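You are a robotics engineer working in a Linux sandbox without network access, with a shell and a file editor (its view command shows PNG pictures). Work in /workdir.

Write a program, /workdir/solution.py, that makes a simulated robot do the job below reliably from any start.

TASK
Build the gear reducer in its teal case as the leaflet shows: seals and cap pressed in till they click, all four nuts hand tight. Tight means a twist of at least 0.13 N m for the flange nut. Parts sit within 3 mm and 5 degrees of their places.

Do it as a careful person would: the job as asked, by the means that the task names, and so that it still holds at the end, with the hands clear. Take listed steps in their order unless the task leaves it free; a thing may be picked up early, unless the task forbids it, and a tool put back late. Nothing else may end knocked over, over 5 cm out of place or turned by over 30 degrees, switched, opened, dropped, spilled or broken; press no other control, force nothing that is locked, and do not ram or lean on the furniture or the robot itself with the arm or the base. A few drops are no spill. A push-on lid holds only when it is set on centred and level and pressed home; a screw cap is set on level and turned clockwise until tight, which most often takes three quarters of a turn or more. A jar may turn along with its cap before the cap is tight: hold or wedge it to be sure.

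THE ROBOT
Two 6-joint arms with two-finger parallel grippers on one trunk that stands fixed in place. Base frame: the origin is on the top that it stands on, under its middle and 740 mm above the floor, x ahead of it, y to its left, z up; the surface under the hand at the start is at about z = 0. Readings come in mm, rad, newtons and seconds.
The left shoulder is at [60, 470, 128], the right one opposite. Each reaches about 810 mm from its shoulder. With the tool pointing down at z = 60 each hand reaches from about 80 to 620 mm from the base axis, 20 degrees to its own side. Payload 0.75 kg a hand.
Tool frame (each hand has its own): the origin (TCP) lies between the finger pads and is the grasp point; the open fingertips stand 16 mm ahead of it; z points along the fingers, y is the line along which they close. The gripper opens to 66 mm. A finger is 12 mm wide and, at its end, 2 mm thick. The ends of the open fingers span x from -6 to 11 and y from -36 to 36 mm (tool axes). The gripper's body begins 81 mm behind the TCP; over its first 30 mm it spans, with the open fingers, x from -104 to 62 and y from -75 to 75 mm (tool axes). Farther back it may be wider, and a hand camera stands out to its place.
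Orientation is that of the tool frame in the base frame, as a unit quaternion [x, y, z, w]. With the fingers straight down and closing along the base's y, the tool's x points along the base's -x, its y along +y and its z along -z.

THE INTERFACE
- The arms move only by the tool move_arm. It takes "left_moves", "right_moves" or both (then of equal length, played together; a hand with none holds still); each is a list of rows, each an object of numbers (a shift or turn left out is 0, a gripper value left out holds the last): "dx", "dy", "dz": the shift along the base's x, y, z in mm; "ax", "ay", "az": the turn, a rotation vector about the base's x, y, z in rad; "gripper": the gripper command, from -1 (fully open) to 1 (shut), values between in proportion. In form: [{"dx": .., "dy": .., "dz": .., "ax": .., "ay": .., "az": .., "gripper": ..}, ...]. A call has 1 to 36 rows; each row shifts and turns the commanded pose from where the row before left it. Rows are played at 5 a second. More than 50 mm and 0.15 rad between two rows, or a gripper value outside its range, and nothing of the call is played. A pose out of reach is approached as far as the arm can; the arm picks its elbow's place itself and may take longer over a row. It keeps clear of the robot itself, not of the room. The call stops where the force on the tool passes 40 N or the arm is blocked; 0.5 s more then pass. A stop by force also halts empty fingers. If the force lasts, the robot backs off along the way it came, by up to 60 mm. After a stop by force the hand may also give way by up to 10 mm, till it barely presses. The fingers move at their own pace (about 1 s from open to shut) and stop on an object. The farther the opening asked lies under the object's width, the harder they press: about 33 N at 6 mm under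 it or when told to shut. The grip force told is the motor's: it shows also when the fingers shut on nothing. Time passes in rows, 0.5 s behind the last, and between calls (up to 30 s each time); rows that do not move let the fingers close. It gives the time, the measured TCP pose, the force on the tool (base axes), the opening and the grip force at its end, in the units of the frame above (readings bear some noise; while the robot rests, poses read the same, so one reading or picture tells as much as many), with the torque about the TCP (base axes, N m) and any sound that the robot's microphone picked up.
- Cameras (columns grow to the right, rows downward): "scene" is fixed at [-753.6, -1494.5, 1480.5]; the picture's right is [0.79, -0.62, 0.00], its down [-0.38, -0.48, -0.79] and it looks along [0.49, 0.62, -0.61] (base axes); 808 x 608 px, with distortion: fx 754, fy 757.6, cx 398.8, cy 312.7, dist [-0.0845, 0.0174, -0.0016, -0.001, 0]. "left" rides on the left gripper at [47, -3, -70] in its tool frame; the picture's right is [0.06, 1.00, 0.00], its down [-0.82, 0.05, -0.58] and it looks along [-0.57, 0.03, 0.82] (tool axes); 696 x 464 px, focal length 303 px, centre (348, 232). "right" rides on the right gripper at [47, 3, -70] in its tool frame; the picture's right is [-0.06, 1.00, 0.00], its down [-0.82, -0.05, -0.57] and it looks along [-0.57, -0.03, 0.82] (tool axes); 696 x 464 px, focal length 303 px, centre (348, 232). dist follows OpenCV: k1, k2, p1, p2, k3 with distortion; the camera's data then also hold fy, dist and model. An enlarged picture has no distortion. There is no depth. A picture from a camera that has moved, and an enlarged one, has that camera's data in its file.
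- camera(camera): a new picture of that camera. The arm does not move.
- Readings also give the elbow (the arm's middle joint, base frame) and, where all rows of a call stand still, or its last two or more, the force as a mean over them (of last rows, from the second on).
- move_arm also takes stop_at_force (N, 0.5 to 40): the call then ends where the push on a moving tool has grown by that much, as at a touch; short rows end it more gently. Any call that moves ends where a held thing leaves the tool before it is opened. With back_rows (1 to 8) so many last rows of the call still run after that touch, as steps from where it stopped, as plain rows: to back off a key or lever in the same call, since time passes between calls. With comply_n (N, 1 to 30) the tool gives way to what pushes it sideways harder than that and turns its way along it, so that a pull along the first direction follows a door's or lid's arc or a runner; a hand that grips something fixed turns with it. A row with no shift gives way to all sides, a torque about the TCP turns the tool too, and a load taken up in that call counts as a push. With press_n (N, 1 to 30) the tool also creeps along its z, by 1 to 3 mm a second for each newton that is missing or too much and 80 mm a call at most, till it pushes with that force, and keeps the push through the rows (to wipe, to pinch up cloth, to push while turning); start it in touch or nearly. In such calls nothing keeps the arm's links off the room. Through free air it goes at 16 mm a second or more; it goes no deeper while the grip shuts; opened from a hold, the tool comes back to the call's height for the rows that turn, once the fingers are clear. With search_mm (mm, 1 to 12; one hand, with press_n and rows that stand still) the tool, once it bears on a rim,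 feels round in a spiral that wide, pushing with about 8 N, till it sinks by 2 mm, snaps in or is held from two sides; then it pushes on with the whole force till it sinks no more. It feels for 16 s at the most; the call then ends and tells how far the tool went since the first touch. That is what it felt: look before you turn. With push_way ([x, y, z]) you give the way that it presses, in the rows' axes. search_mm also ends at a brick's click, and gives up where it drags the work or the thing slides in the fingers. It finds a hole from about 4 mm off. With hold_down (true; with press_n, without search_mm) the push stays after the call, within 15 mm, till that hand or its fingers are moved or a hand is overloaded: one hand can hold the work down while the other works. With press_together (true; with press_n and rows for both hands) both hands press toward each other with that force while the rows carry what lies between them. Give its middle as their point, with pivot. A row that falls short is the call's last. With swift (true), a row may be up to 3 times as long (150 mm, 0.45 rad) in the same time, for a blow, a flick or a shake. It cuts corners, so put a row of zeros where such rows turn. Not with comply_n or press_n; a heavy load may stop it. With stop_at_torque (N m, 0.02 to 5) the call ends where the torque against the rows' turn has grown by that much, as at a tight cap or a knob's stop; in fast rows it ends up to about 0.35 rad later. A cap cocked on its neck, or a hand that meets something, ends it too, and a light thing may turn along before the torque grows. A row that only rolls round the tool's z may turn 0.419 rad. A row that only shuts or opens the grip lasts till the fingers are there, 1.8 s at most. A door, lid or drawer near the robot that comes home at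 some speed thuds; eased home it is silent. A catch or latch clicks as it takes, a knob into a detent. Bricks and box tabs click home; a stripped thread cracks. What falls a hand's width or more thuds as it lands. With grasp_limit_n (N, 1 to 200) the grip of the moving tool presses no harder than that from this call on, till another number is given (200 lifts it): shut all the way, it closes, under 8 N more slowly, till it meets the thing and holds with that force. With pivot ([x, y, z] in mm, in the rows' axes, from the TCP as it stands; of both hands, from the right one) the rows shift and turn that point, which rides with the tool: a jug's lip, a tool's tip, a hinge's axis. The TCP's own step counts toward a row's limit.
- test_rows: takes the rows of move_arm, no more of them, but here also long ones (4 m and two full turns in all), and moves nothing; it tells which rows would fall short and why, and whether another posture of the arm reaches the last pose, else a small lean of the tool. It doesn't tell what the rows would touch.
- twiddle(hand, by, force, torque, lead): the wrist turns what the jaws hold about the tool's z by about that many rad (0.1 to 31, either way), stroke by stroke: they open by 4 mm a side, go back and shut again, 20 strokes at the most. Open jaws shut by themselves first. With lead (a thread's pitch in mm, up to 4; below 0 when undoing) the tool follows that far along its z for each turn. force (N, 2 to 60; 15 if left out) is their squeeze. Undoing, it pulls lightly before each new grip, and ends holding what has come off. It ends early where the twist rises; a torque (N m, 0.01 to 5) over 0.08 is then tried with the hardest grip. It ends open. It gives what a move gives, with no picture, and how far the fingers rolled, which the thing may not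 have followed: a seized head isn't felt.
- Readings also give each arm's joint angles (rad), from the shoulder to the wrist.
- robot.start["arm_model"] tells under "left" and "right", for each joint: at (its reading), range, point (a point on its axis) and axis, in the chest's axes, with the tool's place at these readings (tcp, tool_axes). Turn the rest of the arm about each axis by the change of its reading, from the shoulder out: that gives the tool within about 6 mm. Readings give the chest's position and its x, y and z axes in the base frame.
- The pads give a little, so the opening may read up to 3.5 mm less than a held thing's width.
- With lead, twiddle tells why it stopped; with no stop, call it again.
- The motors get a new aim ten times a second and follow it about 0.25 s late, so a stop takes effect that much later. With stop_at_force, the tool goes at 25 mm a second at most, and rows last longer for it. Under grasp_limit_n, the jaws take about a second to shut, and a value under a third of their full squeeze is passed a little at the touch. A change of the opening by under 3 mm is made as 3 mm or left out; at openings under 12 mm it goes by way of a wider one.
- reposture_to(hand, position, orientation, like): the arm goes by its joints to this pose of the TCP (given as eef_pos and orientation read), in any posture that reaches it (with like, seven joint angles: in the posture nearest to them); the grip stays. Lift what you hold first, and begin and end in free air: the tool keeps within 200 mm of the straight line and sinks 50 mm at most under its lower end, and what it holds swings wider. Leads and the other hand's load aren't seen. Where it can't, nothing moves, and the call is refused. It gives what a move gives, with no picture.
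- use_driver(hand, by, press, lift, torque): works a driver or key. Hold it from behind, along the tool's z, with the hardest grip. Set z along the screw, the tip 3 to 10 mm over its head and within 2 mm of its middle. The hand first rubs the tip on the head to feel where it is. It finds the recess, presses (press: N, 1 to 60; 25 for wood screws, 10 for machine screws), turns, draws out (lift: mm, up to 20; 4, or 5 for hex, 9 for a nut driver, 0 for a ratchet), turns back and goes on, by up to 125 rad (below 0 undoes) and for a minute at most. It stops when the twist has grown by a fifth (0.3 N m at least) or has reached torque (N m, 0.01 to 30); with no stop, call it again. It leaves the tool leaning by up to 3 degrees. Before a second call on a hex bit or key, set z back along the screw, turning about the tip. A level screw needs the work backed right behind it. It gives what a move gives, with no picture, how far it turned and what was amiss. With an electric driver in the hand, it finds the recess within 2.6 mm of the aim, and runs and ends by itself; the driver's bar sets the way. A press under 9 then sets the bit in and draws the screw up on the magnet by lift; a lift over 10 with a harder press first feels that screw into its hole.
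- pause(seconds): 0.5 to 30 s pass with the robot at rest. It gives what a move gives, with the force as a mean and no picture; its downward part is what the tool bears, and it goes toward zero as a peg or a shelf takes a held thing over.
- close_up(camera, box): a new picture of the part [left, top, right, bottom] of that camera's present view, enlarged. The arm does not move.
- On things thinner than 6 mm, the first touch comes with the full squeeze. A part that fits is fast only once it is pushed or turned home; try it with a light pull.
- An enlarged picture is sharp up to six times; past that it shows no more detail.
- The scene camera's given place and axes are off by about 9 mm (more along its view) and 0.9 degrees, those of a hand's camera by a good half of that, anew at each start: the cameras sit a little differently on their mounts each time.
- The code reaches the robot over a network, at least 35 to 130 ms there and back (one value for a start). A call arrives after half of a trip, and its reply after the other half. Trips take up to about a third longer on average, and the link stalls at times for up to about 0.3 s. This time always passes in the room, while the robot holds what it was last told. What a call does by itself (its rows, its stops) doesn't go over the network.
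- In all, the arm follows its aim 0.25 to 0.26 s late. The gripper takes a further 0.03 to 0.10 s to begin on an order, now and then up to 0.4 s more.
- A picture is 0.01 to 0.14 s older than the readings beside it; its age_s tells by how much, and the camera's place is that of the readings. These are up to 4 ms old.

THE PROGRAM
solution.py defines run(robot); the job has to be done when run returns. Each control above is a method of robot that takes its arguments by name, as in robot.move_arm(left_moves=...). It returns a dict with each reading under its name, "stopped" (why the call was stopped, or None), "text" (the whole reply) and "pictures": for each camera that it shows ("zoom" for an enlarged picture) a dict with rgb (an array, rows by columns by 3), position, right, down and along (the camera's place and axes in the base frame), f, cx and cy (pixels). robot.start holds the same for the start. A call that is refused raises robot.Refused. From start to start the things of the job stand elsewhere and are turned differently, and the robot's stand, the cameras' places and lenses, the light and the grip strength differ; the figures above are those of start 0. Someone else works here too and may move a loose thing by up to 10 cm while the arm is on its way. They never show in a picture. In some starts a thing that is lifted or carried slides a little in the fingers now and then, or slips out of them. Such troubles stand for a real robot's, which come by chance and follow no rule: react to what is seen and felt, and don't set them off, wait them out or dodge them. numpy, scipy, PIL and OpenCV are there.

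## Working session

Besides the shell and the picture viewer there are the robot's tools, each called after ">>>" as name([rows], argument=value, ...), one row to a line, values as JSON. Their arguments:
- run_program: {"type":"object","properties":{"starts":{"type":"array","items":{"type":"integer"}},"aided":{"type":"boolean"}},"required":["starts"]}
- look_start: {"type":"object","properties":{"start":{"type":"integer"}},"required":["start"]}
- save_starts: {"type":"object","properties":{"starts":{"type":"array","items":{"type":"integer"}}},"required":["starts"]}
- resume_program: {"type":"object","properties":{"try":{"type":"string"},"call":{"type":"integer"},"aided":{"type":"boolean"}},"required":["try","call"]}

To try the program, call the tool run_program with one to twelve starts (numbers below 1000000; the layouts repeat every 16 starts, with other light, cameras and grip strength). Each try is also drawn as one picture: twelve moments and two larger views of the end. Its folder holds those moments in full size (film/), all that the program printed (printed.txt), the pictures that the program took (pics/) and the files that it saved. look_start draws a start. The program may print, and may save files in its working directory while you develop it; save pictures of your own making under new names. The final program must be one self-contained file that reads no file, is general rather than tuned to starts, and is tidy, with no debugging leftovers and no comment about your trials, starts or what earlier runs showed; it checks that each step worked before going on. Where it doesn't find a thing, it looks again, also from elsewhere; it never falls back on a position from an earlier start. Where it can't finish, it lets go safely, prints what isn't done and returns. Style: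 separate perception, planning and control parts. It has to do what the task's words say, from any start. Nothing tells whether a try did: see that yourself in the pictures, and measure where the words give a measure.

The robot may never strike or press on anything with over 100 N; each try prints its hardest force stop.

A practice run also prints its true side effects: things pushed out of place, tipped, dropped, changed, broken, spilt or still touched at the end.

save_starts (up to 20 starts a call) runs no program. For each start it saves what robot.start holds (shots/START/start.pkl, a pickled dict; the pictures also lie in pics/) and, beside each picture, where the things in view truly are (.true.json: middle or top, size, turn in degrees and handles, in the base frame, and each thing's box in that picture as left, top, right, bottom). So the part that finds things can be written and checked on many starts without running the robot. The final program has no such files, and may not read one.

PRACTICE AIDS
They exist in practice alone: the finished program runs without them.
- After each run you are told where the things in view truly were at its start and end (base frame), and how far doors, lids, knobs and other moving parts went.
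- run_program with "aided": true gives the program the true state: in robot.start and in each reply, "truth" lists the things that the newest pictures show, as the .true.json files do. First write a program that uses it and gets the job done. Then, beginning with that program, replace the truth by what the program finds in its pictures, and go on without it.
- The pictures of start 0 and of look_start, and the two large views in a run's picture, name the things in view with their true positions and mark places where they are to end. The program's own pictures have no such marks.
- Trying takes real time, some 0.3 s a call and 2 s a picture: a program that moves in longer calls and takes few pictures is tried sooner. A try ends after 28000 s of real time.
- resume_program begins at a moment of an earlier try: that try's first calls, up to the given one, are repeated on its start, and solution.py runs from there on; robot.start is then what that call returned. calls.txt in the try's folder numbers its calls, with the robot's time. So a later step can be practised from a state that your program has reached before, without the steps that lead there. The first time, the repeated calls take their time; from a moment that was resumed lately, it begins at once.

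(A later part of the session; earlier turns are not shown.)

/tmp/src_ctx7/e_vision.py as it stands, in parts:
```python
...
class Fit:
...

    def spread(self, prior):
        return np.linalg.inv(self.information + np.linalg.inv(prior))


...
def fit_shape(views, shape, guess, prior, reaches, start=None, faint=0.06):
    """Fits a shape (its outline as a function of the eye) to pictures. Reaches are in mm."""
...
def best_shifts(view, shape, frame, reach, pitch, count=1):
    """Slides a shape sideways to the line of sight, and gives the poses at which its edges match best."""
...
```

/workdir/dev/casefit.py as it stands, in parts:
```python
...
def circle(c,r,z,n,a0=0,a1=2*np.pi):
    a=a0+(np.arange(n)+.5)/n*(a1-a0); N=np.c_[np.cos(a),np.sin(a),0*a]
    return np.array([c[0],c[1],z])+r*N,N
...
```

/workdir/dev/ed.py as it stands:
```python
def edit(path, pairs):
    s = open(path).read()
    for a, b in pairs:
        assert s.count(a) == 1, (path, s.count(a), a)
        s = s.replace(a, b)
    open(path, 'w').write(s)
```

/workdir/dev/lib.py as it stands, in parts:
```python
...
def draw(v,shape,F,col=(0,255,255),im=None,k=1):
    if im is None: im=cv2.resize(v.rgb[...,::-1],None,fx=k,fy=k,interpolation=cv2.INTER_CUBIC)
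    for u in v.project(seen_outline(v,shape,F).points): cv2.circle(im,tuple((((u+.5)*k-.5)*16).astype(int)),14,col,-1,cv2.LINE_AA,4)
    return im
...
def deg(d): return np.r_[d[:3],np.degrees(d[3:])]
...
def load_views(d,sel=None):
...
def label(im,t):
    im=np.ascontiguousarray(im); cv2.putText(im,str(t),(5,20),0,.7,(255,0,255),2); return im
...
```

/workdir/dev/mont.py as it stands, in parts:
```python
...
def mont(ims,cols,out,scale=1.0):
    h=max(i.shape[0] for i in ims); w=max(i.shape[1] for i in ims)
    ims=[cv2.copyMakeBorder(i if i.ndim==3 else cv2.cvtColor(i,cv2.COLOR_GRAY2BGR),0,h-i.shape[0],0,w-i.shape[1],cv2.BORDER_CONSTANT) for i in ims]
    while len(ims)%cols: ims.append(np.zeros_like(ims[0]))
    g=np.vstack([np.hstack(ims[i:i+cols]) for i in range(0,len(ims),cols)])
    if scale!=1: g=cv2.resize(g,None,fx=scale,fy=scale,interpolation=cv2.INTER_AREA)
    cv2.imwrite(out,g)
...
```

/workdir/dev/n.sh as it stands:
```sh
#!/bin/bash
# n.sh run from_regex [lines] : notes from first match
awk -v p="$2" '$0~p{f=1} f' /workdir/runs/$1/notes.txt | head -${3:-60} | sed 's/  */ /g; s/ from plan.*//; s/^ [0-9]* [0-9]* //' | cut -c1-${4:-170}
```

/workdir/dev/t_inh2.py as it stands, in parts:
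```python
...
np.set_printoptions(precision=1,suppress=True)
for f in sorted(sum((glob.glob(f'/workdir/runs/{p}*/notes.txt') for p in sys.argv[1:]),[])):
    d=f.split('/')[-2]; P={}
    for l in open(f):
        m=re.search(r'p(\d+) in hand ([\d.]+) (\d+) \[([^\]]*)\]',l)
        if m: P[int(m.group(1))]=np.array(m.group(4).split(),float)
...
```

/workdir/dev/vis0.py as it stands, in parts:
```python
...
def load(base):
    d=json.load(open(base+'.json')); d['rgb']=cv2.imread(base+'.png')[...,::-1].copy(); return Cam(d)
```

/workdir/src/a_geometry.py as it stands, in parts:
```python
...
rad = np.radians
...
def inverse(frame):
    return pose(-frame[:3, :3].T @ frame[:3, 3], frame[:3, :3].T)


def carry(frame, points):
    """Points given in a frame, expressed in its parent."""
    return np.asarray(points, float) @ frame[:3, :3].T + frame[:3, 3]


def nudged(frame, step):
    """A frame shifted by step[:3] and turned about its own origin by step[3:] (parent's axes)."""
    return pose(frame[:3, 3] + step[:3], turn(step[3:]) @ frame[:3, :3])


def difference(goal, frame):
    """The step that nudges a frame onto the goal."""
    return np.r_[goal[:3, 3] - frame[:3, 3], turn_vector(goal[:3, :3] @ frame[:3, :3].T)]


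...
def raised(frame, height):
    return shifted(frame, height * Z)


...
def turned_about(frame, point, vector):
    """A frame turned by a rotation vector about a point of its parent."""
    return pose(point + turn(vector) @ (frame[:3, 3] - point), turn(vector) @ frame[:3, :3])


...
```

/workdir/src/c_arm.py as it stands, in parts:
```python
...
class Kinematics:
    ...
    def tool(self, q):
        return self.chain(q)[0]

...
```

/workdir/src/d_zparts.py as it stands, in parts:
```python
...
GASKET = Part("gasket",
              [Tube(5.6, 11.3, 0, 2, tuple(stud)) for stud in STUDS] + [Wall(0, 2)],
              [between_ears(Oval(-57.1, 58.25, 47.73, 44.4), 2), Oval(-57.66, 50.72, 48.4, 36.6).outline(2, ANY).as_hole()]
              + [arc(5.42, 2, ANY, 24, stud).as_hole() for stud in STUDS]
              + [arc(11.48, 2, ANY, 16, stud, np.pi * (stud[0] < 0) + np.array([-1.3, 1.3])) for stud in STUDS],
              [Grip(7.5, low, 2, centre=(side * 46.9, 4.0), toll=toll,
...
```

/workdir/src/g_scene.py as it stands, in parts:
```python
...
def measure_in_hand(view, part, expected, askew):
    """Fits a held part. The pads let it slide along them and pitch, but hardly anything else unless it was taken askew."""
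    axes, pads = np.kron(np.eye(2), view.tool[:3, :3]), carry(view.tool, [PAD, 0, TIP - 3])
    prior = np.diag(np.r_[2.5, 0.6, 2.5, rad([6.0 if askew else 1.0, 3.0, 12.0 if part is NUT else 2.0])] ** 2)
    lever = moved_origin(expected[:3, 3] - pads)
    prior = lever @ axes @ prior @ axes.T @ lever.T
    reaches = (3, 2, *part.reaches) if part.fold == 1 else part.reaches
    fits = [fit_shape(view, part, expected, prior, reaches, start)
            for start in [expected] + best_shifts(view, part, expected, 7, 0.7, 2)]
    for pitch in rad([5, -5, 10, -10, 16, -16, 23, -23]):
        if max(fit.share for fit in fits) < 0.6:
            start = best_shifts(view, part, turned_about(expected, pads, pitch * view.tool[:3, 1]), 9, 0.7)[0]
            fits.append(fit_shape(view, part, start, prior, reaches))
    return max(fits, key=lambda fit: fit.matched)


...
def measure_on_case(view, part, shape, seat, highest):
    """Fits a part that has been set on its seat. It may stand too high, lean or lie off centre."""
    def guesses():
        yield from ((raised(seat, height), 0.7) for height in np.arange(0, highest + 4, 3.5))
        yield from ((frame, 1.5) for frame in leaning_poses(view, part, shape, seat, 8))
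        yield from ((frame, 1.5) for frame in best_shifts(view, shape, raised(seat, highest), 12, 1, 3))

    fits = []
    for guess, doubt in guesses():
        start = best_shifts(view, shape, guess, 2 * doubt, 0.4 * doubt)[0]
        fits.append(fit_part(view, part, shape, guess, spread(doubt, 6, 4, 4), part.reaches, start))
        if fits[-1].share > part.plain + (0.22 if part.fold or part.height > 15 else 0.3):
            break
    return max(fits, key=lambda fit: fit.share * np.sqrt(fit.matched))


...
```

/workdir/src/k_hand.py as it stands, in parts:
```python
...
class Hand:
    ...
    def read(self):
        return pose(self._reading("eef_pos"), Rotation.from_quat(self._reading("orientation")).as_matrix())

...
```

```bash
cd /workdir; cat dev/show.py; cat dev/mont.py
```

```text
# usage: show.py run regex(n or tag) cols scale [raw]
exec(open('/workdir/dev/lib.py').read())
import re,os
d,pat,cols=sys.argv[1],sys.argv[2],int(sys.argv[3])
if '-' in pat and pat.replace('-','').replace(',','').isdigit():
    pat='|'.join(str(n) for r in pat.split(',') for n in range(int(r.split('-')[0]),int(r.split('-')[-1])+1))
pat=pat.replace(',','|')
fits={}
if os.path.exists(f'/workdir/runs/{d}/fits.pkl') and len(sys.argv)<6:
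    with open(f'/workdir/runs/{d}/fits.pkl','rb') as f:
        while True:
            try: e=pickle.load(f)
            except EOFError: break
            o=fits.setdefault(e[0],{})
            if e[1] not in o or e[2]>o[e[1]][2]: o[e[1]]=e
ims=[]
for v in load_views(d,lambda e:re.fullmatch(pat,str(e['n'])) or re.fullmatch(pat,e['tag'])):
    im=np.ascontiguousarray(v.rgb[...,::-1]); t=''
    for k,e in enumerate(fits.get(v.e['n'],{}).values()):
        t+=' %.2f'%e[3]
        for u in e[5]: cv2.circle(im,tuple((u*16).astype(int)),18,[(255,0,255),(0,255,255),(0,255,0),(255,255,0)][k%4],-1,cv2.LINE_AA,4)
    ims.append(label(im,f"{v.e['n']} {v.e['tag']}{t}"))
mont(ims,cols,'/workdir/pics/a.png',float(sys.argv[4]) if len(sys.argv)>4 else 1); print(len(ims))
import sys,cv2,numpy as np
def mont(ims,cols,out,scale=1.0):
    h=max(i.shape[0] for i in ims); w=max(i.shape[1] for i in ims)
    ims=[cv2.copyMakeBorder(i if i.ndim==3 else cv2.cvtColor(i,cv2.COLOR_GRAY2BGR),0,h-i.shape[0],0,w-i.shape[1],cv2.BORDER_CONSTANT) for i in ims]
    while len(ims)%cols: ims.append(np.zeros_like(ims[0]))
    g=np.vstack([np.hstack(ims[i:i+cols]) for i in range(0,len(ims),cols)])
    if scale!=1: g=cv2.resize(g,None,fx=scale,fy=scale,interpolation=cv2.INTER_AREA)
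    cv2.imwrite(out,g)
if __name__=='__main__':
    mont([cv2.imread(f) for f in sys.argv[4:]],int(sys.argv[2]),sys.argv[1],float(sys.argv[3]))
```

```bash
cd /workdir; cat > dev/multi.py <<'E'
# usage: multi.py cols scale run:n,n,n run:n ...   (best fit by share*sqrt(matched) magenta, first fit yellow)
exec(open('/workdir/dev/lib.py').read())
import os
cols,scale=int(sys.argv[1]),float(sys.argv[2]); ims=[]
for a in sys.argv[3:]:
    d,ns=a.split(':'); ns=[int(n) for n in ns.split(',')]
    d='0'+d.replace('_','_start') if not 'start' in d else d
    fits={}
    with open(f'/workdir/runs/{d}/fits.pkl','rb') as f:
        while True:
            try: e=pickle.load(f)
            except EOFError: break
            if e[0] in ns: fits.setdefault(e[0],[]).append(e)
    for v in load_views(d,lambda e:e['n'] in ns):
        im=np.ascontiguousarray(v.rgb[...,::-1]); L=fits.get(v.e['n'],[]); t=''
        if L:
            b=max(L,key=lambda e:e[2]); t='%.2f / %.2f'%(L[0][3],b[3])
            for e,c in ((L[0],(0,255,255)),(b,(255,0,255))):
                for u in e[5]: cv2.circle(im,tuple((u*16).astype(int)),22,c,-1,cv2.LINE_AA,4)
        ims.append(label(im,f"{d[1:]} {v.e['n']} {t}"))
mont(ims,cols,'/workdir/pics/a.png',scale); print(len(ims))
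E
rm -f pics/a.png; python dev/multi.py 4 0.68 48_49:144,145,150 48_50:122 48_54:194,237 50_54:124,125 50_58:160,161,163,166
```

```text
12
```

View /workdir/pics/a.png

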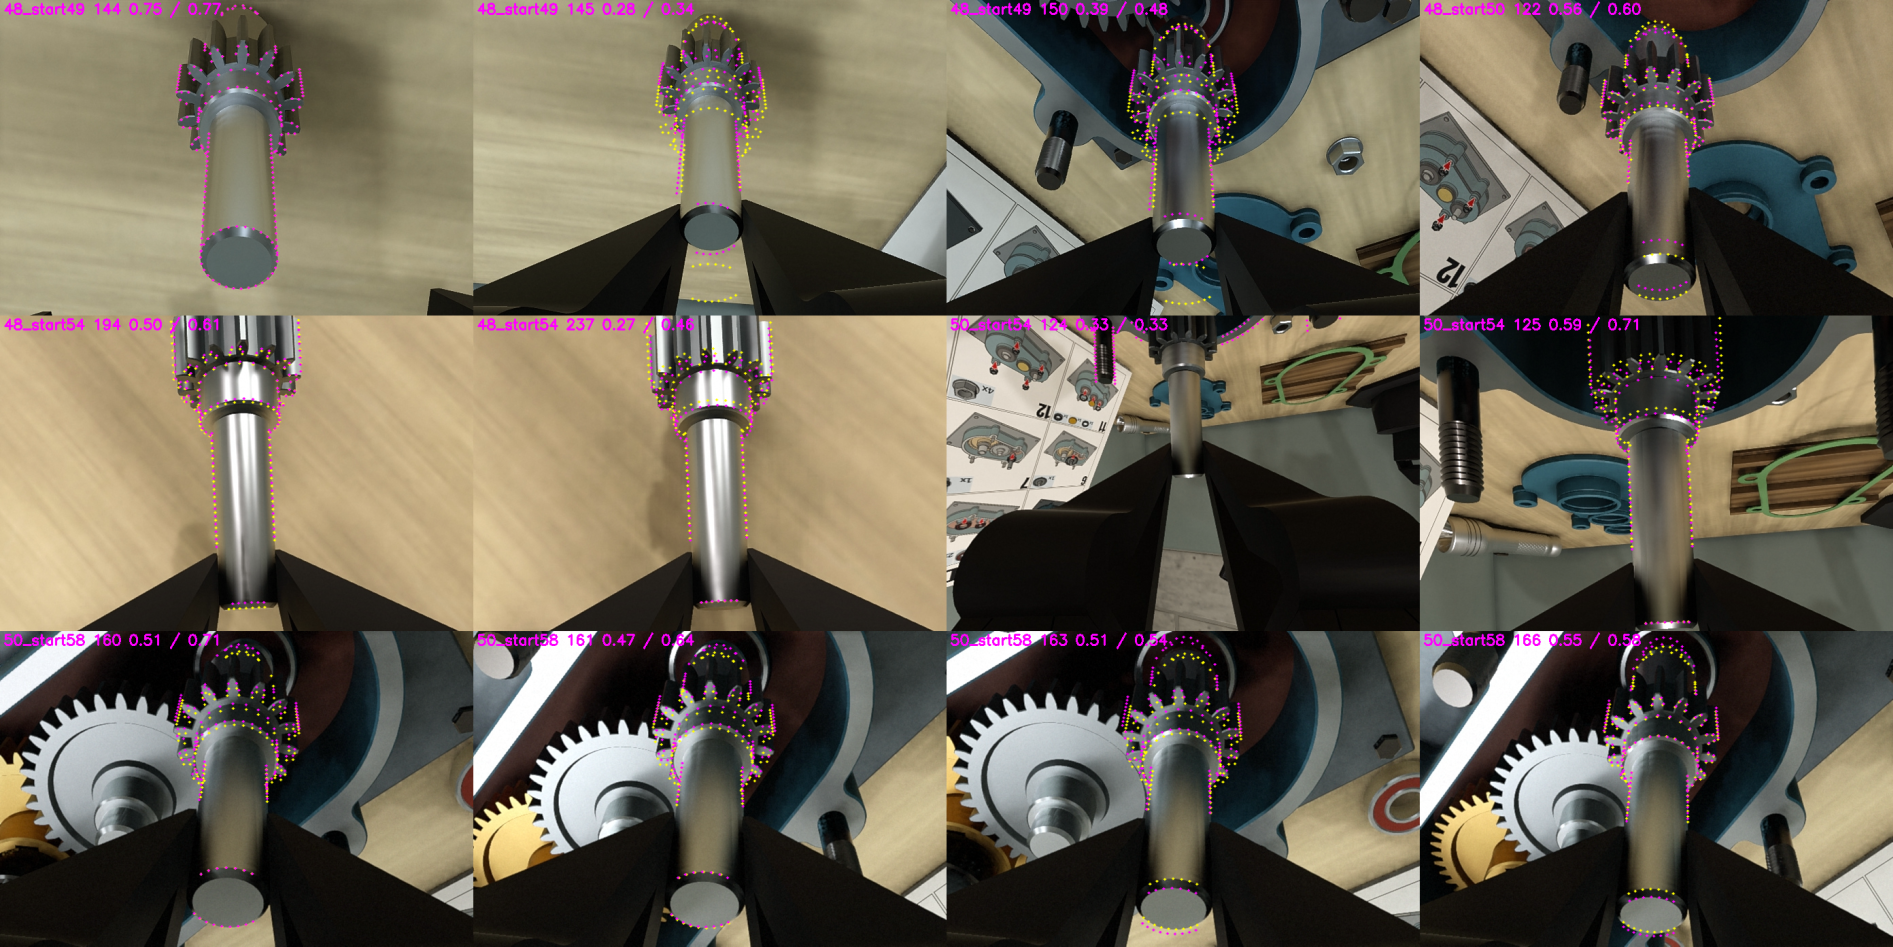

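```bash
cd /workdir; cat src/b_edges.py | sed -n 60,112p; cat src/h_plan.py
```

```text
def flanks(radius, low, high, eye, cue, count, centre=(0, 0)):
    """The two lines that bound an upright cylinder as the eye sees it."""
    towards = eye[:2] - centre
    half = np.arccos(min(1.0, radius / length(towards)))
    lines = []
    for outward in radial(heading(towards) + np.array([half, -half])):
        foot = np.r_[centre, 0] + radius * outward
        lines.append(segment(foot + low * Z, foot + high * Z, outward, cue, count))
    return Outline.join(lines)[np.full(2 * count, half > 0.3)]


@dataclass
class Oval:
    """The hull of two circles on the y axis."""
    y_large: float
    r_large: float
    y_small: float
    r_small: float

    @property
    def taper(self):
        return np.arcsin((self.r_large - self.r_small) / (self.y_small - self.y_large))

    def grown(self, by):
        return Oval(self.y_large, self.r_large + by, self.y_small, self.r_small + by)

    def distance(self, points):
        """Signed distance from the oval, seen from above."""
        x, y = abs(points[..., 0]), points[..., 1]
        nearest = np.clip(y - x * np.tan(self.taper), self.y_large, self.y_small)
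        return np.hypot(x, y - nearest) - self.r_large + (nearest - self.y_large) * np.sin(self.taper)

    def outline(self, z, cue, count=24):
        taper = self.taper
        pieces = [arc(self.r_large, z, cue, 2 * count, (0, self.y_large), (np.pi - taper, 2 * np.pi + taper)),
                  arc(self.r_small, z, cue, 3 * count // 2, (0, self.y_small), (taper, np.pi - taper))]
        for outward in radial([taper, np.pi - taper]):
            pieces.append(segment([0, self.y_large, z] + self.r_large * outward,
                                  [0, self.y_small, z] + self.r_small * outward, outward, cue, count))
        return Outline.join(pieces)


def from_block(across, along):
    """The signed distance from a prism, given those from its side and from its ends."""
    return np.hypot(np.maximum(across, 0), np.maximum(along, 0)) + np.minimum(np.maximum(across, along), 0)


SIGHT_STEPS = np.cumsum(1.5 * 1.07 ** np.arange(27))


def in_sight(points, eye, solid):
    """Whether the lines from points to the eye miss a solid, given as a test on points."""
    return ~solid(points[:, None] + SIGHT_STEPS[:, None] * unit(eye - points)[:, None]).any(1)

# ======================================================================================
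# PLANNING: tool poses and reach
# ======================================================================================

SIDES = {"left": 1, "right": -1}


def tool_axes(facing, lean=0.0):
    """A tool that points down, its camera looking towards 'facing' and its tip leaning that way."""
    return turn(facing * Z) @ turn(-lean * Y) @ TOOL_DOWN


def elbow_room(arm, tool):
    """How far an elbow may still swing out to the left, where the wall is."""
    q = arm.solve(tool)
    elbow = arm.shoulder[1] + arm.upper * np.sin(q[1] + arm.crook) * np.sin(q[0])
    return abs(arm.shoulder[1]) + 30 - elbow


def reachable(arm, tool, spare=20.0):
    """Whether an arm takes a pose with length to spare, inside its ranges, clear of its shoulder and with its elbow in."""
    if arm.stretch(tool) < spare:
        return False
    q = arm.solve(tool)
    in_range = (q > arm.low + 0.15).all() and (q < arm.high - 0.15).all() and abs(q[3]) < 1.2 and q[4] > 0.25
    body = carry(tool, [0, 0, -95]) - arm.shoulder
    apart = body[2] > 85 or length(body[:2]) > (168 if abs(q[5]) < 0.2 else 202)
    barred = any(length(difference(tool, other) / (25, 25, 70, 0.3, 0.3, 0.3)) < 1 for other in arm.barred)
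    return in_range and apart and not barred and elbow_room(arm, tool) > 0


def within_reach(arm, tool, spare=14.0, point=(0, 0, 0)):
    """A tool swung about one of its points as far as the arm's reach, its wrist and its elbow ask."""
    axis = np.cross(radial(heading(tool[:3, 3] - arm.shoulder)), Z)
    for _ in range(90):
        outward = arm.stretch(tool) < spare or arm.solve(tool)[4] > arm.high[4] - 0.12
        way = 1 if outward else -1 if elbow_room(arm, tool) < -5 else 0
        if not way:
            break
        tool = turned_about(tool, carry(tool, point), way * rad(0.5) * axis)
    return tool


def viewpoint(hand, target, distance, swing=0.0, lean=0.0):
    """A tool pose from which the camera sees a target clear of the fingers."""
    mount = hand.calibration.mount(hand.camera)
    local = mount[:3, 3] + distance * np.array([-np.sin(rad(17)), 0, np.cos(rad(17))])
    outward = heading(target - hand.arm.shoulder)
    axes = tool_axes(outward + swing, lean)
    for _ in range(30):
        if hand.arm.stretch(pose(target - axes @ local, axes)) >= 20:
            break
        axes = turn(rad(2) * np.cross(radial(outward), Z)) @ axes
    return pose(target - axes @ local, axes)


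# ======================================================================================
# PLANNING: grasps
# ======================================================================================

LEANS = rad([0] + [side * lean for lean in (4, 8, 12, 16, 20, 24, 28, 32, 36, 40, 45, 50) for side in (1, -1)])
STEEP_LEANS = rad([side * lean for lean in range(55, 116, 5) for side in (1, -1)])
ROLLS = rad([0, 5, -5, 10, -10, 15, -15])
FACINGS = rad(np.arange(0, 360, 10))
AMPLE = 8 * np.log(12)          # the merit of a pose with room all round
AWKWARD = 15.0                  # the merit of a move below which a way round by the table is looked for
RELAY_TOLL, ROLL_TOLL = 6.0, 20.0


def box_points(low, high, pitch):
    grids = np.meshgrid(*(np.linspace(a, b, int((b - a) / pitch) + 2) for a, b in zip(low, high)))
    points = np.stack(grids, -1).reshape(-1, 3)
    return points[((points == low) | (points == high)).any(1)]


def finger_points():
    """Points on a finger, with y counted from its pad."""
    layers = []
    for z in np.r_[TIP:-30:-4, -35:-73:-6]:
        low, high, back = (np.interp(-z, [-TIP, 20, 45, 56], edge)
                           for edge in ([-2.5, -16, -25, -19], [8.5, 17, 26, 19], [2, 22, 27, 27]))
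        layers.append(box_points((low, 0, z), (high, back, z), 6 if z > -30 else 9))
    return np.unique(np.vstack(layers), axis=0)


FINGER_POINTS = finger_points()
BODY_POINTS = np.vstack([box_points((-19, -76, -97), (19, 76, -73), 8), box_points((-34, -70, -97), (26, 70, -88), 10),
                         box_points((20, -13, -95), (62, 13, -68), 8), box_points((-112, -23, -130), (-45, 23, -88), 9),
                         box_points((-45, -32, -230), (25, 32, -100), 25)])


@cache
def hand_points(opening):
    return np.vstack([(FINGER_POINTS + opening / 2 * Y) * (1, side, 1) for side in (1, -1)] + [BODY_POINTS])


def grasp_pose(grip, facing, lean, roll=0.0):
    """The tool's pose in the frame of the part that it grips. A roll puts one pad higher than the other."""
    axes, depth = turn(roll * radial(facing)) @ tool_axes(facing, lean), (grip.high - grip.low) / 2
    corner = depth * np.cos(lean) + 5.5 * abs(np.sin(lean))
    middle = np.r_[grip.centre, grip.low + max(depth, corner - 1)] + grip.aside * radial(facing + np.pi / 2)
    return pose(middle - axes @ [PAD, 0, TIP - depth], axes)


@dataclass
class Seat:
    """Where a part is to go."""
    pose: np.ndarray
    rims: tuple = ()            # the heights above it at which the part may catch on its way down
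    release: float = 0.0        # the fingers get no farther than this above it
    keyed: bool = False         # whether the part's turn about its axis matters
    hosts: tuple = ()           # things that the fingertips may touch
    twists: tuple = (0.0,)      # turns to try where it catches
    by_eye: bool = False        # whether the part is centred by eye and let fall, not felt in

    @property
    def entry(self):
        return max(self.rims + (self.release,))


@dataclass
class Hold:
    """How a hand takes a part to a seat: the tool's facing in the part's frame at the pick and at the seat."""
    item: Item
    seat: Seat
    side: str
    grip: Grip
    slant: tuple                # the tool's lean and roll on the part
    taken: float
    set_down: float
    merit: float

    @property
    def grasp(self):
        return grasp_pose(self.grip, self.taken, *self.slant)


def lean_toll(lean):
    return 10 * abs(lean) + 6 * lean ** 2


def rate_tool(arm, tool, rise, points, clearance):
    """The merit of working at a tool pose that is reached from so far above."""
    if not (reachable(arm, tool, 9) and reachable(arm, raised(tool, rise), 5)):
        return -np.inf
    points = carry(tool, points)
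    room = clearance(points)
    if room < 1.0 or points[:, 2].min() < -1.0:
        return -np.inf
    return (8 * np.log(room) - 0.003 * max(0.0, 50 - arm.stretch(tool)) ** 2 - 0.8 * arm.solve(tool)[5] ** 2
            - lean_toll(np.pi - lean_of(tool)))


def best_of(holds):
    return max(filter(None, holds), key=lambda hold: hold.merit, default=None)


class MovePlanner:
    """Finds ways to move one part."""

    def __init__(self, bench, arms, item):
        self.bench, self.arms, self.item = bench, arms, item
        self.clearance, self.rated = bench.clearance([item]), {}

    def _facings(self, grip):
        if not self.item.upright:
            return heading(self.item.pose[2, :3]) + rad([half + roll for half in (0, 180) for roll in range(-32, 33, 8)])
        return np.array(grip.facings) if grip.facings else FACINGS

    def _slants(self, grip, rolls):
        """The leans and rolls at which a grip can be used, the least awkward first, each with its toll."""
        if self.item.upright:
            slants = [(2 * lean_toll(np.hypot(lean, roll)) + ROLL_TOLL * abs(roll), (lean, roll)) for lean in LEANS for roll in rolls]
            return sorted(slants)
        fingers = hand_points(grip.width + 3)
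        return [(0.0, (lean, 0.0)) for lean in np.r_[LEANS, STEEP_LEANS]
                if self.item.part.distance(carry(grasp_pose(grip, 0, lean), fingers)).min() > 0.3]

    def _picks(self, side, grip, slant):
        """The merit of picking the part up, for each facing."""
        if (side, grip, slant) not in self.rated:
            arm, fingers = self.arms[side], hand_points(grip.width + 2 * grip.room)
            strain = 0.015 * self.item.part.heavy * max(0.0, length((self.item.place - arm.shoulder)[:2]) - 590) ** 2
            self.rated[side, grip, slant] = np.array([
                rate_tool(arm, self.item.pose @ grasp_pose(grip, facing, *slant), 25, fingers, self.clearance) - strain
                for facing in self._facings(grip)])
        return self.rated[side, grip, slant]

    def direct(self, seat, rolls=(0.0,)):
        """The best way for one hand to take the part to a seat, or None."""
        clearance, best = self.bench.clearance([self.item, *seat.hosts]), None
        for grip in self.item.grips:
            fingers, takes = hand_points(grip.width + 3), self._facings(grip)
            sets = takes if seat.keyed else FACINGS
            for toll, slant in self._slants(grip, rolls):
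                for side, arm in self.arms.items():
                    bar = -np.inf if best is None else best.merit + grip.toll
                    if 2 * AMPLE - toll <= bar or self._picks(side, grip, slant).max() + AMPLE <= bar:
                        continue
                    picked = self._picks(side, grip, slant) - ROLL_TOLL * abs(slant[1])
                    placed = np.array([rate_tool(arm, raised(seat.pose, seat.release) @ grasp_pose(grip, facing, *slant),
                                                 seat.entry - seat.release + 10, fingers, clearance) for facing in sets])
                    take, put = ((picked + placed).argmax(),) * 2 if seat.keyed else (picked.argmax(), placed.argmax())
                    if picked[take] + placed[put] > bar:
                        best = Hold(self.item, seat, side, grip, slant, takes[take], sets[put], picked[take] + placed[put] - grip.toll)
        return best

    def _rests(self, keyed):
        """Poses on bare table between the arms. A shaft that has fallen over is laid down as it lay, only turned."""
        item, spots = self.item, []
        between = np.array([250.0, 0.5 * item.place[1], 0])
        for place in sorted(self.bench.free_spots(item), key=lambda place: length(place - between)):
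            if all(length(place - spot) > 55 for spot in spots) and len(spots) < 16:
                spots.append(place)
                for spin in rad(np.arange(0, 360, 45) if keyed else [0]):
                    rest = pose(place, turn(spin * Z))
                    yield rest if item.upright else rest @ shifted(item.pose, -item.middle * (1, 1, 0))

    def by_relay(self, seat):
        """The best way to put the part on a spot of the table from which it can be taken to a seat, or None."""
        keyed, holds = seat.keyed or not self.item.upright, []
        for rest in self._rests(keyed):
            hold = self.direct(Seat(rest, release=-1.0, keyed=keyed), (0.0,) if keyed else ROLLS)
            onward = hold and MovePlanner(self.bench, self.arms, Item(self.item.part, rest)).direct(seat)
            if onward:
                hold.merit += onward.merit - 2 * AMPLE - RELAY_TOLL
                holds.append(hold)
            if len(holds) >= (8 if keyed else 3):
                break
        return best_of(holds)


def plan_move(bench, arms, items, seat):
    """The next move that brings one of some like parts to a seat or nearer to it, or None."""
    planners = [MovePlanner(bench, arms, item) for item in items]
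    best = best_of(planner.direct(seat) for planner in planners)
    if best is None or best.merit < AWKWARD:
        best = best_of([best] + [planner.by_relay(seat) for planner in planners])
    return best


def plan_press(bench, arms, item, spans, avoid=None):
    """A hand, its pose and its opening for pressing on a part's top with both fingertips, or None.

    The fingers keep away from the closing line of the pose 'avoid' where they can.
    """
    clearance, best, best_merit = bench.clearance([item]), None, -np.inf
    for span in spans:
        points, grip = hand_points(span), Grip(span, item.part.height, item.part.height)
        for lean in LEANS[abs(LEANS) < 0.45]:
            if best_merit > AMPLE - 4 * lean_toll(lean):
                break
            for side, arm in arms.items():
                for facing in FACINGS:
                    tool = item.pose @ grasp_pose(grip, facing, lean)
                    merit = rate_tool(arm, tool, 20, points, clearance) - 3 * lean_toll(lean)
                    merit -= 0 if avoid is None else 6 * abs(avoid[:3, 1] @ tool[:3, 1])
                    if merit > best_merit:
                        best, best_merit = (side, tool, span), merit
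    return best


def plan_strokes(arms, foot):
    """The hand, its lean and the half angle of its strokes for turning a nut that stands at this point, or None."""
    for lean, half in rad([(0, 120), (0, 90)] + [(lean, 60) for lean in range(0, 14, 2)] + [(lean, 30) for lean in range(0, 32, 2)]):
        for side, arm in sorted(arms.items(), key=lambda entry: length(foot - entry[1].shoulder)):
            facings = heading(foot - arm.shoulder) + np.array([-half, 0, half + 0.2])
            if all(reachable(arm, pose(foot) @ grasp_pose(NUT.grips[0], facing, lean), 10) for facing in facings):
                return side, lean, half
    return None
```

```bash
cd /workdir; cp -r src /tmp/src_050; cat > /tmp/e1.py <<'E'
exec(open('/workdir/dev/ed.py').read())
edit('/workdir/src/e_vision.py',[('''    def spread(self, prior):
        return np.linalg.inv(self.information''','''    @property
    def merit(self):
        return self.share * np.sqrt(self.matched)

    def spread(self, prior):
        return np.linalg.inv(self.information''')])
edit('/workdir/src/g_scene.py',[('''    fits = [fit_shape(view, part, expected, prior, reaches, start)
            for start in [expected] + best_shifts(view, part, expected, 7, 0.7, 2)]
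    for pitch in rad([5, -5, 10, -10, 16, -16, 23, -23]):
        if max(fit.share for fit in fits) < 0.6:
            start = best_shifts(view, part, turned_about(expected, pads, pitch * view.tool[:3, 1]), 9, 0.7)[0]
            fits.append(fit_shape(view, part, start, prior, reaches))
    return max(fits, key=lambda fit: fit.matched)
''','''    unmoved, *fits = (fit_shape(view, part, expected, prior, reaches, start)
                      for start in [expected] + best_shifts(view, part, expected, 7, 0.7, 2))
    slides = [raised(expected, -slide) for slide in (4, 8, 12, 16, -4)]
    pitches = [turned_about(expected, pads, pitch * view.tool[:3, 1]) for pitch in rad([5, -5, 10, -10, 16, -16, 23, -23])]
    for guess in slides + pitches:
        if max(fit.share for fit in [unmoved, *fits]) < 0.62:
            fits.append(fit_shape(view, part, best_shifts(view, part, guess, 9, 0.7)[0], prior, reaches))
    moved = max(fits, key=lambda fit: fit.merit)
    return moved if moved.merit > 1.12 * unmoved.merit else unmoved
'''),('''    return max(fits, key=lambda fit: fit.share * np.sqrt(fit.matched))''','''    return max(fits, key=lambda fit: fit.merit)''')])
E
python /tmp/e1.py
cat > dev/t_inh3.py <<'E'
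# re-run measure_in_hand on recorded views: t_inh3.py part-regex runs...
exec(open('/workdir/dev/lib.py').read())
import re,collections,os
PARTS={v.name:v for v in list(globals().values()) if isinstance(v,Part)}
if os.environ.get('MOD'): exec(os.environ['MOD'])
out=[]; S=collections.defaultdict(list); t0=time.time()
for f in sorted(sum((glob.glob(f'/workdir/runs/{p}*/notes.txt') for p in sys.argv[2:]),[])):
    d=f.split('/')[-2]; P={}; part=None
    for l in open(f):
        m=re.search(r'PLAN ([a-z ]+) \[[^\]]*\] \w+ [\d.]+ \[([^\]]*)\]',l)
        if m: part=m.group(1); roll=float(m.group(2).split()[1])
        m=re.search(r'p(\d+) in hand ([\d.]+) (\d+) \[([^\]]*)\]',l)
        if m and re.search(sys.argv[1],part): P[int(m.group(1))]=(part,roll,np.array(m.group(4).split(),float))
    F=collections.defaultdict(list)
    with open(f.replace('notes.txt','fits.pkl'),'rb') as g:
        while True:
            try: e=pickle.load(g)
            except EOFError: break
            if e[0] in P: F[e[0]].append(e[:5])
    for v in load_views(d,lambda e:e['n'] in P):
        n=v.e['n']; name,roll,c=P[n]; part=PARTS[name]; b=max(F[n],key=lambda e:e[2])
        c=np.r_[c[:3],rad(c[3:])]; expected=v.tool@nudged(inverse(v.tool)@b[4],-c)
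        fit=measure_in_hand(v,part,expected,part is GASKET or roll!=0)
        move=lambda a,b:np.linalg.norm(carry(a,part.hull)-carry(b,part.hull),axis=1).max()
        S[name].append((b[3],fit.share,move(b[4],expected),move(fit.pose,expected)))
        if move(fit.pose,b[4])>2.5:
            print(d[1:].replace('_start','_'),n,name,'old %d %.2f %.1f | new %d %.2f %.1f'%(b[2],b[3],move(b[4],expected),fit.matched,fit.share,move(fit.pose,expected)),deg(difference(inverse(v.tool)@fit.pose,inverse(v.tool)@expected)).round(1))
            im=draw(v,part,b[4]); out.append(label(draw(v,part,fit.pose,(255,0,255),im),f"{d[1:]} {n} {b[3]:.2f} {fit.share:.2f}"))
for k,L in S.items():
    L=np.array(L); print(k,len(L),'share old',np.percentile(L[:,0],[2,10,50]).round(2),'new',np.percentile(L[:,1],[2,10,50]).round(2),'move old',np.percentile(L[:,2],[50,90]).round(2),'new',np.percentile(L[:,3],[50,90]).round(2))
print(time.time()-t0)
if out: pickle.dump(out,open('/tmp/out.pkl','wb')); mont(out[:16],4,'/workdir/pics/a.png',.68)
E
rm -f pics/a.png
(MOD='PINION.pieces[2]=Tube(0,15.5,30,48,drawn=False)' python dev/t_inh3.py pinion 048 050 > /tmp/o2.txt 2>&1 &) ; python dev/t_inh3.py pinion 048 050 > /tmp/o1.txt 2>&1; sleep 5; grep -v 50_61 /tmp/o1.txt; echo; grep -v 50_61 /tmp/o2.txt
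```

```text
48_49 145 input pinion old 57 0.34 10.9 | new 120 0.71 14.0 [ 3.2 -1.5 13.2  0.8 -1.3 -0.6]
48_49 146 input pinion old 58 0.35 4.1 | new 100 0.58 11.5 [ 3.9 -2.  10.4  1.  -0.6 -0.2]
48_49 148 input pinion old 75 0.45 0.4 | new 91 0.54 10.5 [ 0.7 -1.2 10.2  0.3 -1.2 -1.5]
48_49 150 input pinion old 82 0.48 9.7 | new 119 0.69 11.2 [ 3.  -1.4 10.4  1.1 -1.  -0. ]
48_50 122 input pinion old 95 0.60 3.3 | new 108 0.67 0.9 [-0.7  0.3  0.4 -0.3 -0.5 -0.2]
50_58 166 input pinion old 93 0.58 5.5 | new 96 0.60 2.9 [ 2.7  0.5  0.5 -0.1  2.   0.5]
input pinion 124 share old [0.25 0.35 0.64] new [0.28 0.41 0.66] move old [1.09 9.69] new [ 1.05 12.75]
39.11704969406128

48_49 145 input pinion old 57 0.34 10.9 | new 118 0.74 14.0 [ 3.2 -1.5 13.2  0.8 -1.3 -0.6]
48_49 146 input pinion old 58 0.35 4.1 | new 116 0.72 14.1 [ 3.8 -2.1 13.   0.8 -1.2 -0.7]
48_49 148 input pinion old 75 0.45 0.4 | new 96 0.60 10.4 [ 0.6 -1.2 10.1  0.3 -1.3 -1.4]
48_49 150 input pinion old 82 0.48 9.7 | new 113 0.70 11.2 [ 3.  -1.4 10.4  1.  -1.  -0.1]
48_50 122 input pinion old 95 0.60 3.3 | new 112 0.75 0.8 [-0.7  0.3  0.1 -0.3 -0.6 -0.2]
50_58 163 input pinion old 88 0.54 6.4 | new 77 0.51 1.3 [ 0.9  0.1  0.2 -0.1  1.1 -0.6]
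50_58 166 input pinion old 93 0.58 5.5 | new 89 0.58 2.5 [ 2.4  0.6 -0.3 -0.2  1.5  0.5]
input pinion 124 share old [0.25 0.35 0.64] new [0.27 0.41 0.67] move old [1.09 9.69] new [ 1.05 10.47]
37.618733644485474
```

```bash
cd /workdir; grep 50_61 /tmp/o2.txt; dev/n.sh 050_start61 "CHECKPOINT input pinion" 70 170 | grep -v "  go\|  low" | head -50
```

```text
50_61 151 input pinion old 39 0.44 6.4 | new 52 0.68 5.7 [-0.2  1.3  5.5 -0.2  0.3 -0.2]
50_61 153 input pinion old 55 0.43 10.7 | new 43 0.61 3.7 [-2.2 -0.3  0.3  0.1  0.8  0.3]
50_61 155 input pinion old 62 0.41 6.9 | new 86 0.52 17.9 [-0.5  0.9 17.8 -0.3  0.2 -0.3]
50_61 156 input pinion old 68 0.40 7.3 | new 72 0.49 0.8 [-0.1 -0.3  0.4  0.   0.4  0.3]
50_61 157 input pinion old 77 0.45 5.4 | new 86 0.54 7.0 [ 6.8 -0.1 -0.4 -0.1  4.7  0.5]
50_61 158 input pinion old 71 0.41 0.7 | new 86 0.51 6.0 [ 1.5 -0.1  5.7 -0.3  0.3  0.3]
50_61 159 input pinion old 72 0.49 20.3 | new 86 0.50 18.4 [-0.2 -1.8 17.9 -0.4 -0.7  0.1]
50_61 161 input pinion old 57 0.39 1.3 | new 69 0.49 13.3 [-7.9  2.2 10.3  0.2 -0.3 -0.7]
50_61 162 input pinion old 63 0.36 8.8 | new 61 0.46 5.7 [-5.4  0.1 -1.5 -0.1 -1.6  0.9]
50_61 163 input pinion old 52 0.30 2.6 | new 57 0.36 8.9 [-6.6  1.7  5.6 -0.3 -0.3 -0.3]
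50_61 164 input pinion old 40 0.27 17.7 | new 51 0.33 16.8 [-10.7   4.   12.1  -0.2  -1.   -0.2]
50_61 165 input pinion old 39 0.31 29.0 | new 48 0.32 10.5 [-8.9  3.2 -4.3  0.4 -5.1  0.9]
50_61 168 input pinion old 48 0.33 7.6 | new 55 0.39 12.1 [-10.6   1.   -5.6  -0.2  -5.1  -0. ]
50_61 169 input pinion old 39 0.33 9.6 | new 44 0.34 9.4 [-4.5  2.  -8.  -0.3 -0.1  0.1]
50_61 170 input pinion old 36 0.26 38.1 | new 40 0.30 7.5 [-6.   3.3 -0.5 -0.1  0.5 -0.4]
50_61 171 input pinion old 46 0.32 5.3 | new 57 0.39 40.0 [37.4 -9.   8.   0.2 23.7  0. ]
50_61 172 input pinion old 45 0.33 40.5 | new 44 0.34 9.1 [-4.   2.5 -7.8 -0.1 -0.1 -0. ]
50_61 173 input pinion old 37 0.32 10.0 | new 47 0.36 10.2 [-2.4  2.1 -7.9 -0.1  1.1  0.3]
50_61 175 input pinion old 29 0.20 13.7 | new 33 0.23 7.4 [-6.7  0.4 -2.6 -0.1 -2.9 -0.1]
50_61 177 input pinion old 18 0.11 7.0 | new 24 0.19 17.1 [-13.9  -1.9   9.5   0.2   0.2   0.3]
50_61 237 input pinion old 56 0.77 2.8 | new 52 0.69 9.9 [-2.7 -0.1  9.5  0.2  0.3  0.8]
1194 458 c326 p119 CHECKPOINT input pinion 326
1194 458 c326 p119 PLAN input pinion [ 172.68 -403.76 -0.19] right 0.0 [-24. 0. 40. 290.] 26 True
1199 467 c329 p120 sight input pinion 0.46 [-1.46 -1.55 -0.38 -0.09 0.14 3.33]
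1201 470 c332 p121 sight input pinion 0.45 [-0.38 -0.25 -0.12 -0.07 0.1 0.05]
1201 470 c332 p121 TROUBLE Missing('the input pinion is not where it was')
1252 504 c372 p147 STOCK [('cover', [421.0, 258.0, -0.0], [0.97, 0.81]), ('gasket', [253.0, 353.0, 10.0], [1.0, 0.95]), ('cap', [309.0, -305.0, -0.0], [1.0, 0.86]), ('lar
1252 504 c372 p147 PLAN input pinion [ 174.16 -405.3 -0.19] right 0.0 [-20. 0. 40. 190.] 27 True
1260 522 c376 p148 sight input pinion 0.79 [-3.32 -0.33 -1.15 0.17 -0.02 -0.28]
1262 525 c379 p149 sight input pinion 0.86 [-0.16 0.05 -0.31 0.03 -0. 0.12]
1264 530 c381 p149 at grasp [-2.11 -0.12 0.34 0.04 0.2 -0.02]
1265 531 c382 p149 gripped 13.8 14.5
1267 533 c384 p150 in hand 0.79 56 [-0.47 -1.06 0.02 0.44 -0.34 0.33] [-2.3 -1.11 -0.61 0.39 -0.4 0.54]
1272 540 c386 p151 in hand 0.44 39 [ 4.74 1.99 3.71 -0.83 1.95 -0.97] [ 2.44 0.89 3.1 -0.44 1.55 -0.43]
1273 540 c387 p152 case seen 0.61 548 [ 1.5 0.18 0.82 -0.03 -0.07 0.07]
1274 542 c388 p152 go 32.0 [0. 0.] [-3.39 -2.44 23.62 -0.98 0.37 0.3 ] [ 3.9 9.1 -0.8]
1275 542 c389 p153 in hand 0.43 55 [ 9.75 1.55 3.95 0.15 4.36 -0.5 ] [12.19 2.44 7.05 -0.3 5.91 -0.91]
1276 542 c390 p154 case seen 0.55 487 [ 0.97 0.15 0.91 -0.01 -0.09 0.03]
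1277 544 c391 p154 go 25.0 [0. 0.] [ 1.64 1.49 27.87 0.56 -0.52 -0.39] [-3.2 -6.5 -3.9]
1278 545 c392 p154 go 20.0 [0. 0.] [-1. -1.57 15.19 -0.38 0.35 0.13] [ 0.3 3.1 -0.9]
1279 547 c393 p154 low 12.5 [0. 0.] [-0.07 -0.56 13.39 -0.25 0.12 0.15] [ 2. 1.3 -1.1] -0.3
1280 548 c394 p154 low 6.5 [0. 0.] [ 1.99 1.18 10.79 -0. -0.34 0.3 ] [1.8 4.1 9.1] 9.9
1282 550 c395 p154 go 20.0 [0. 0.] [-0.33 0.1 20.2 -0.35 -0.2 -0.49] [ 2.6 7.5 -0.4]
1283 550 c396 p155 in hand 0.41 62 [ 5.79 -2.91 2.29 1.35 0.64 0.08] [17.98 -0.47 9.34 1.04 6.56 -0.76]
1289 556 c400 p155 low 12.5 [0. 0.] [-2.12 0.08 12.64 0.14 -0.04 0.74] [ 1.8 6.5 -0.7] -0.3
1294 562 c404 p155 low 6.5 [0. 0.] [-1.22 4.33 10.52 1.67 -0.74 0.77] [0.7 4.6 5.4] 5.8
1296 565 c405 p155 go 20.0 [0. 0.] [ 0.43 0.58 23.75 0.22 -0.29 0.48] [-2.2 -6.1 -3.7]
1297 565 c406 p156 in hand 0.4 68 [ 6.67 2.64 0.93 -0.05 3.9 -0.52] [24.64 2.16 10.27 1. 10.46 -1.31]
1299 566 c407 p156 low 20.0 [0. 0.] [ 0.61 1.31 19.74 0.12 0.17 -0.3 ] [-3.6 -6.4 -3.9] -3.5
1300 568 c408 p156 low 12.5 [0. 0.] [ 0.82 -0.54 5.14 -0.54 0.66 -0.18] [2.7 4.6 4.5] 4.9
1301 570 c409 p156 low 6.5 [0. 0.] [ 3.51 1.04 4.77 0.09 0.28 -0.22] [3.7 6.3 8. ] 8.4
1307 577 c414 p156 low 0.0 [0. 0.] [ 8.02 3.01 4.6 2.25 -1.47 -0.02] [ 2.9 5.3 10.5] 10.9
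1310 580 c415 p156 go 20.0 [0.5 0. ] [ 4.22 0.95 18.24 0.56 -0.12 -0. ] [-2.1 -7.1 -5. ]
1311 580 c416 p157 in hand 0.45 77 [ 4.31 2.53 1.83 -1.3 0.49 0.23] [28.95 4.69 12.1 -0.32 10.93 -1.21]
1312 582 c417 p157 low 12.5 [0.5 0. ] [ 3.34 -2.04 13.69 0.21 -0.23 -0.12] [5.6 6.9 0.7] 1.1
1314 585 c419 p157 low 6.5 [0.5 0. ] [ 1.28 -0.53 14.19 0.91 -0.48 -0.26] [4.5 4.5 6.2] 6.6
1316 587 c420 p157 go 20.0 [-0.44 0.41] [-0.85 0.62 26.98 0.68 -0.15 -0.4 ] [ 2.5 3.6 -1.2]
1317 587 c421 p158 in hand 0.41 71 [ 0.31 0.61 0.04 -0.28 0.21 -0.02] [29.26 5.3 12.14 -0.6 11.14 -1.26]
1318 589 c422 p158 low 20.0 [-0.44 0.41] [-0.75 -0.2 14.23 -0.58 0.47 0.09] [-2. -6.6 -3.7] -3.3
1319 591 c423 p158 low 12.5 [-0.44 0.41] [ 3.85 0.35 13.05 -0.18 -0.3 -0.1 ] [2.6 0.1 7.6] 8.0
1320 592 c424 p158 go 20.0 [ 0.06 -0.7 ] [ 0.64 -3.4 13.89 -0.83 -0.11 -0.23] [ 4.9 7.8 -0.2]
1321 592 c425 p159 in hand 0.49 72 [-19.09 -4.05 0.52 -0.29 -16.62 0.18] [10.17 1.24 12.66 -0.72 -5.48 -1.18]
1322 592 c426 p160 case seen 0.56 489 [ 0.92 0.79 0.66 0.1 -0.02 0.02]
1325 598 c429 p160 low 12.5 [ 0.06 -0.7 ] [-6.6 -0.03 17.11 1.69 -0.38 1.3 ] [2.1 3.9 5.3] 5.5
1326 600 c430 p160 go 20.0 [0.49 0.63] [-7.18 -2.27 17.68 -0.17 0.7 1.33] [-1.9 -3.5 -3.3]
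1327 600 c431 p161 in hand 0.39 57 [-0.01 1.1 -0.3 -0.35 0.1 -1.54] [10.16 2.35 12.36 -1.14 -5.38 -2.71]
1329 603 c432 p161 low 12.5 [0.49 0.63] [ 0.7 1.23 13.31 0.1 0.02 0.08] [-1.9 -5.4 -2.9] -2.7
1330 604 c433 p161 low 6.5 [0.49 0.63] [ 1.81 1.29 7.94 0.24 -0.24 0.13] [-0.8 1.9 6.2] 6.4
1331 606 c434 p161 go 20.0 [-0.89 -0.16] [-1.5 1.84 19.52 0.48 0.19 0.28] [-2.2 -5.9 -2.3]
1333 606 c435 p162 in hand 0.36 63 [-5.6 6.38 0.13 -0.59 -5.07 0.13] [ 4.56 8.73 12.49 -1.61 -10.46 -2.6 ]
1334 608 c436 p162 low 12.5 [-0.89 -0.16] [ 5.27 -1.73 14.96 -0.31 -0.41 -0.28] [3. 2.6 6.7] 6.9
```

```bash
cd /workdir; rm -f pics/a.png; python dev/multi.py 3 0.85 50_61:120,121,149,150,151,153
```

```text
6
```

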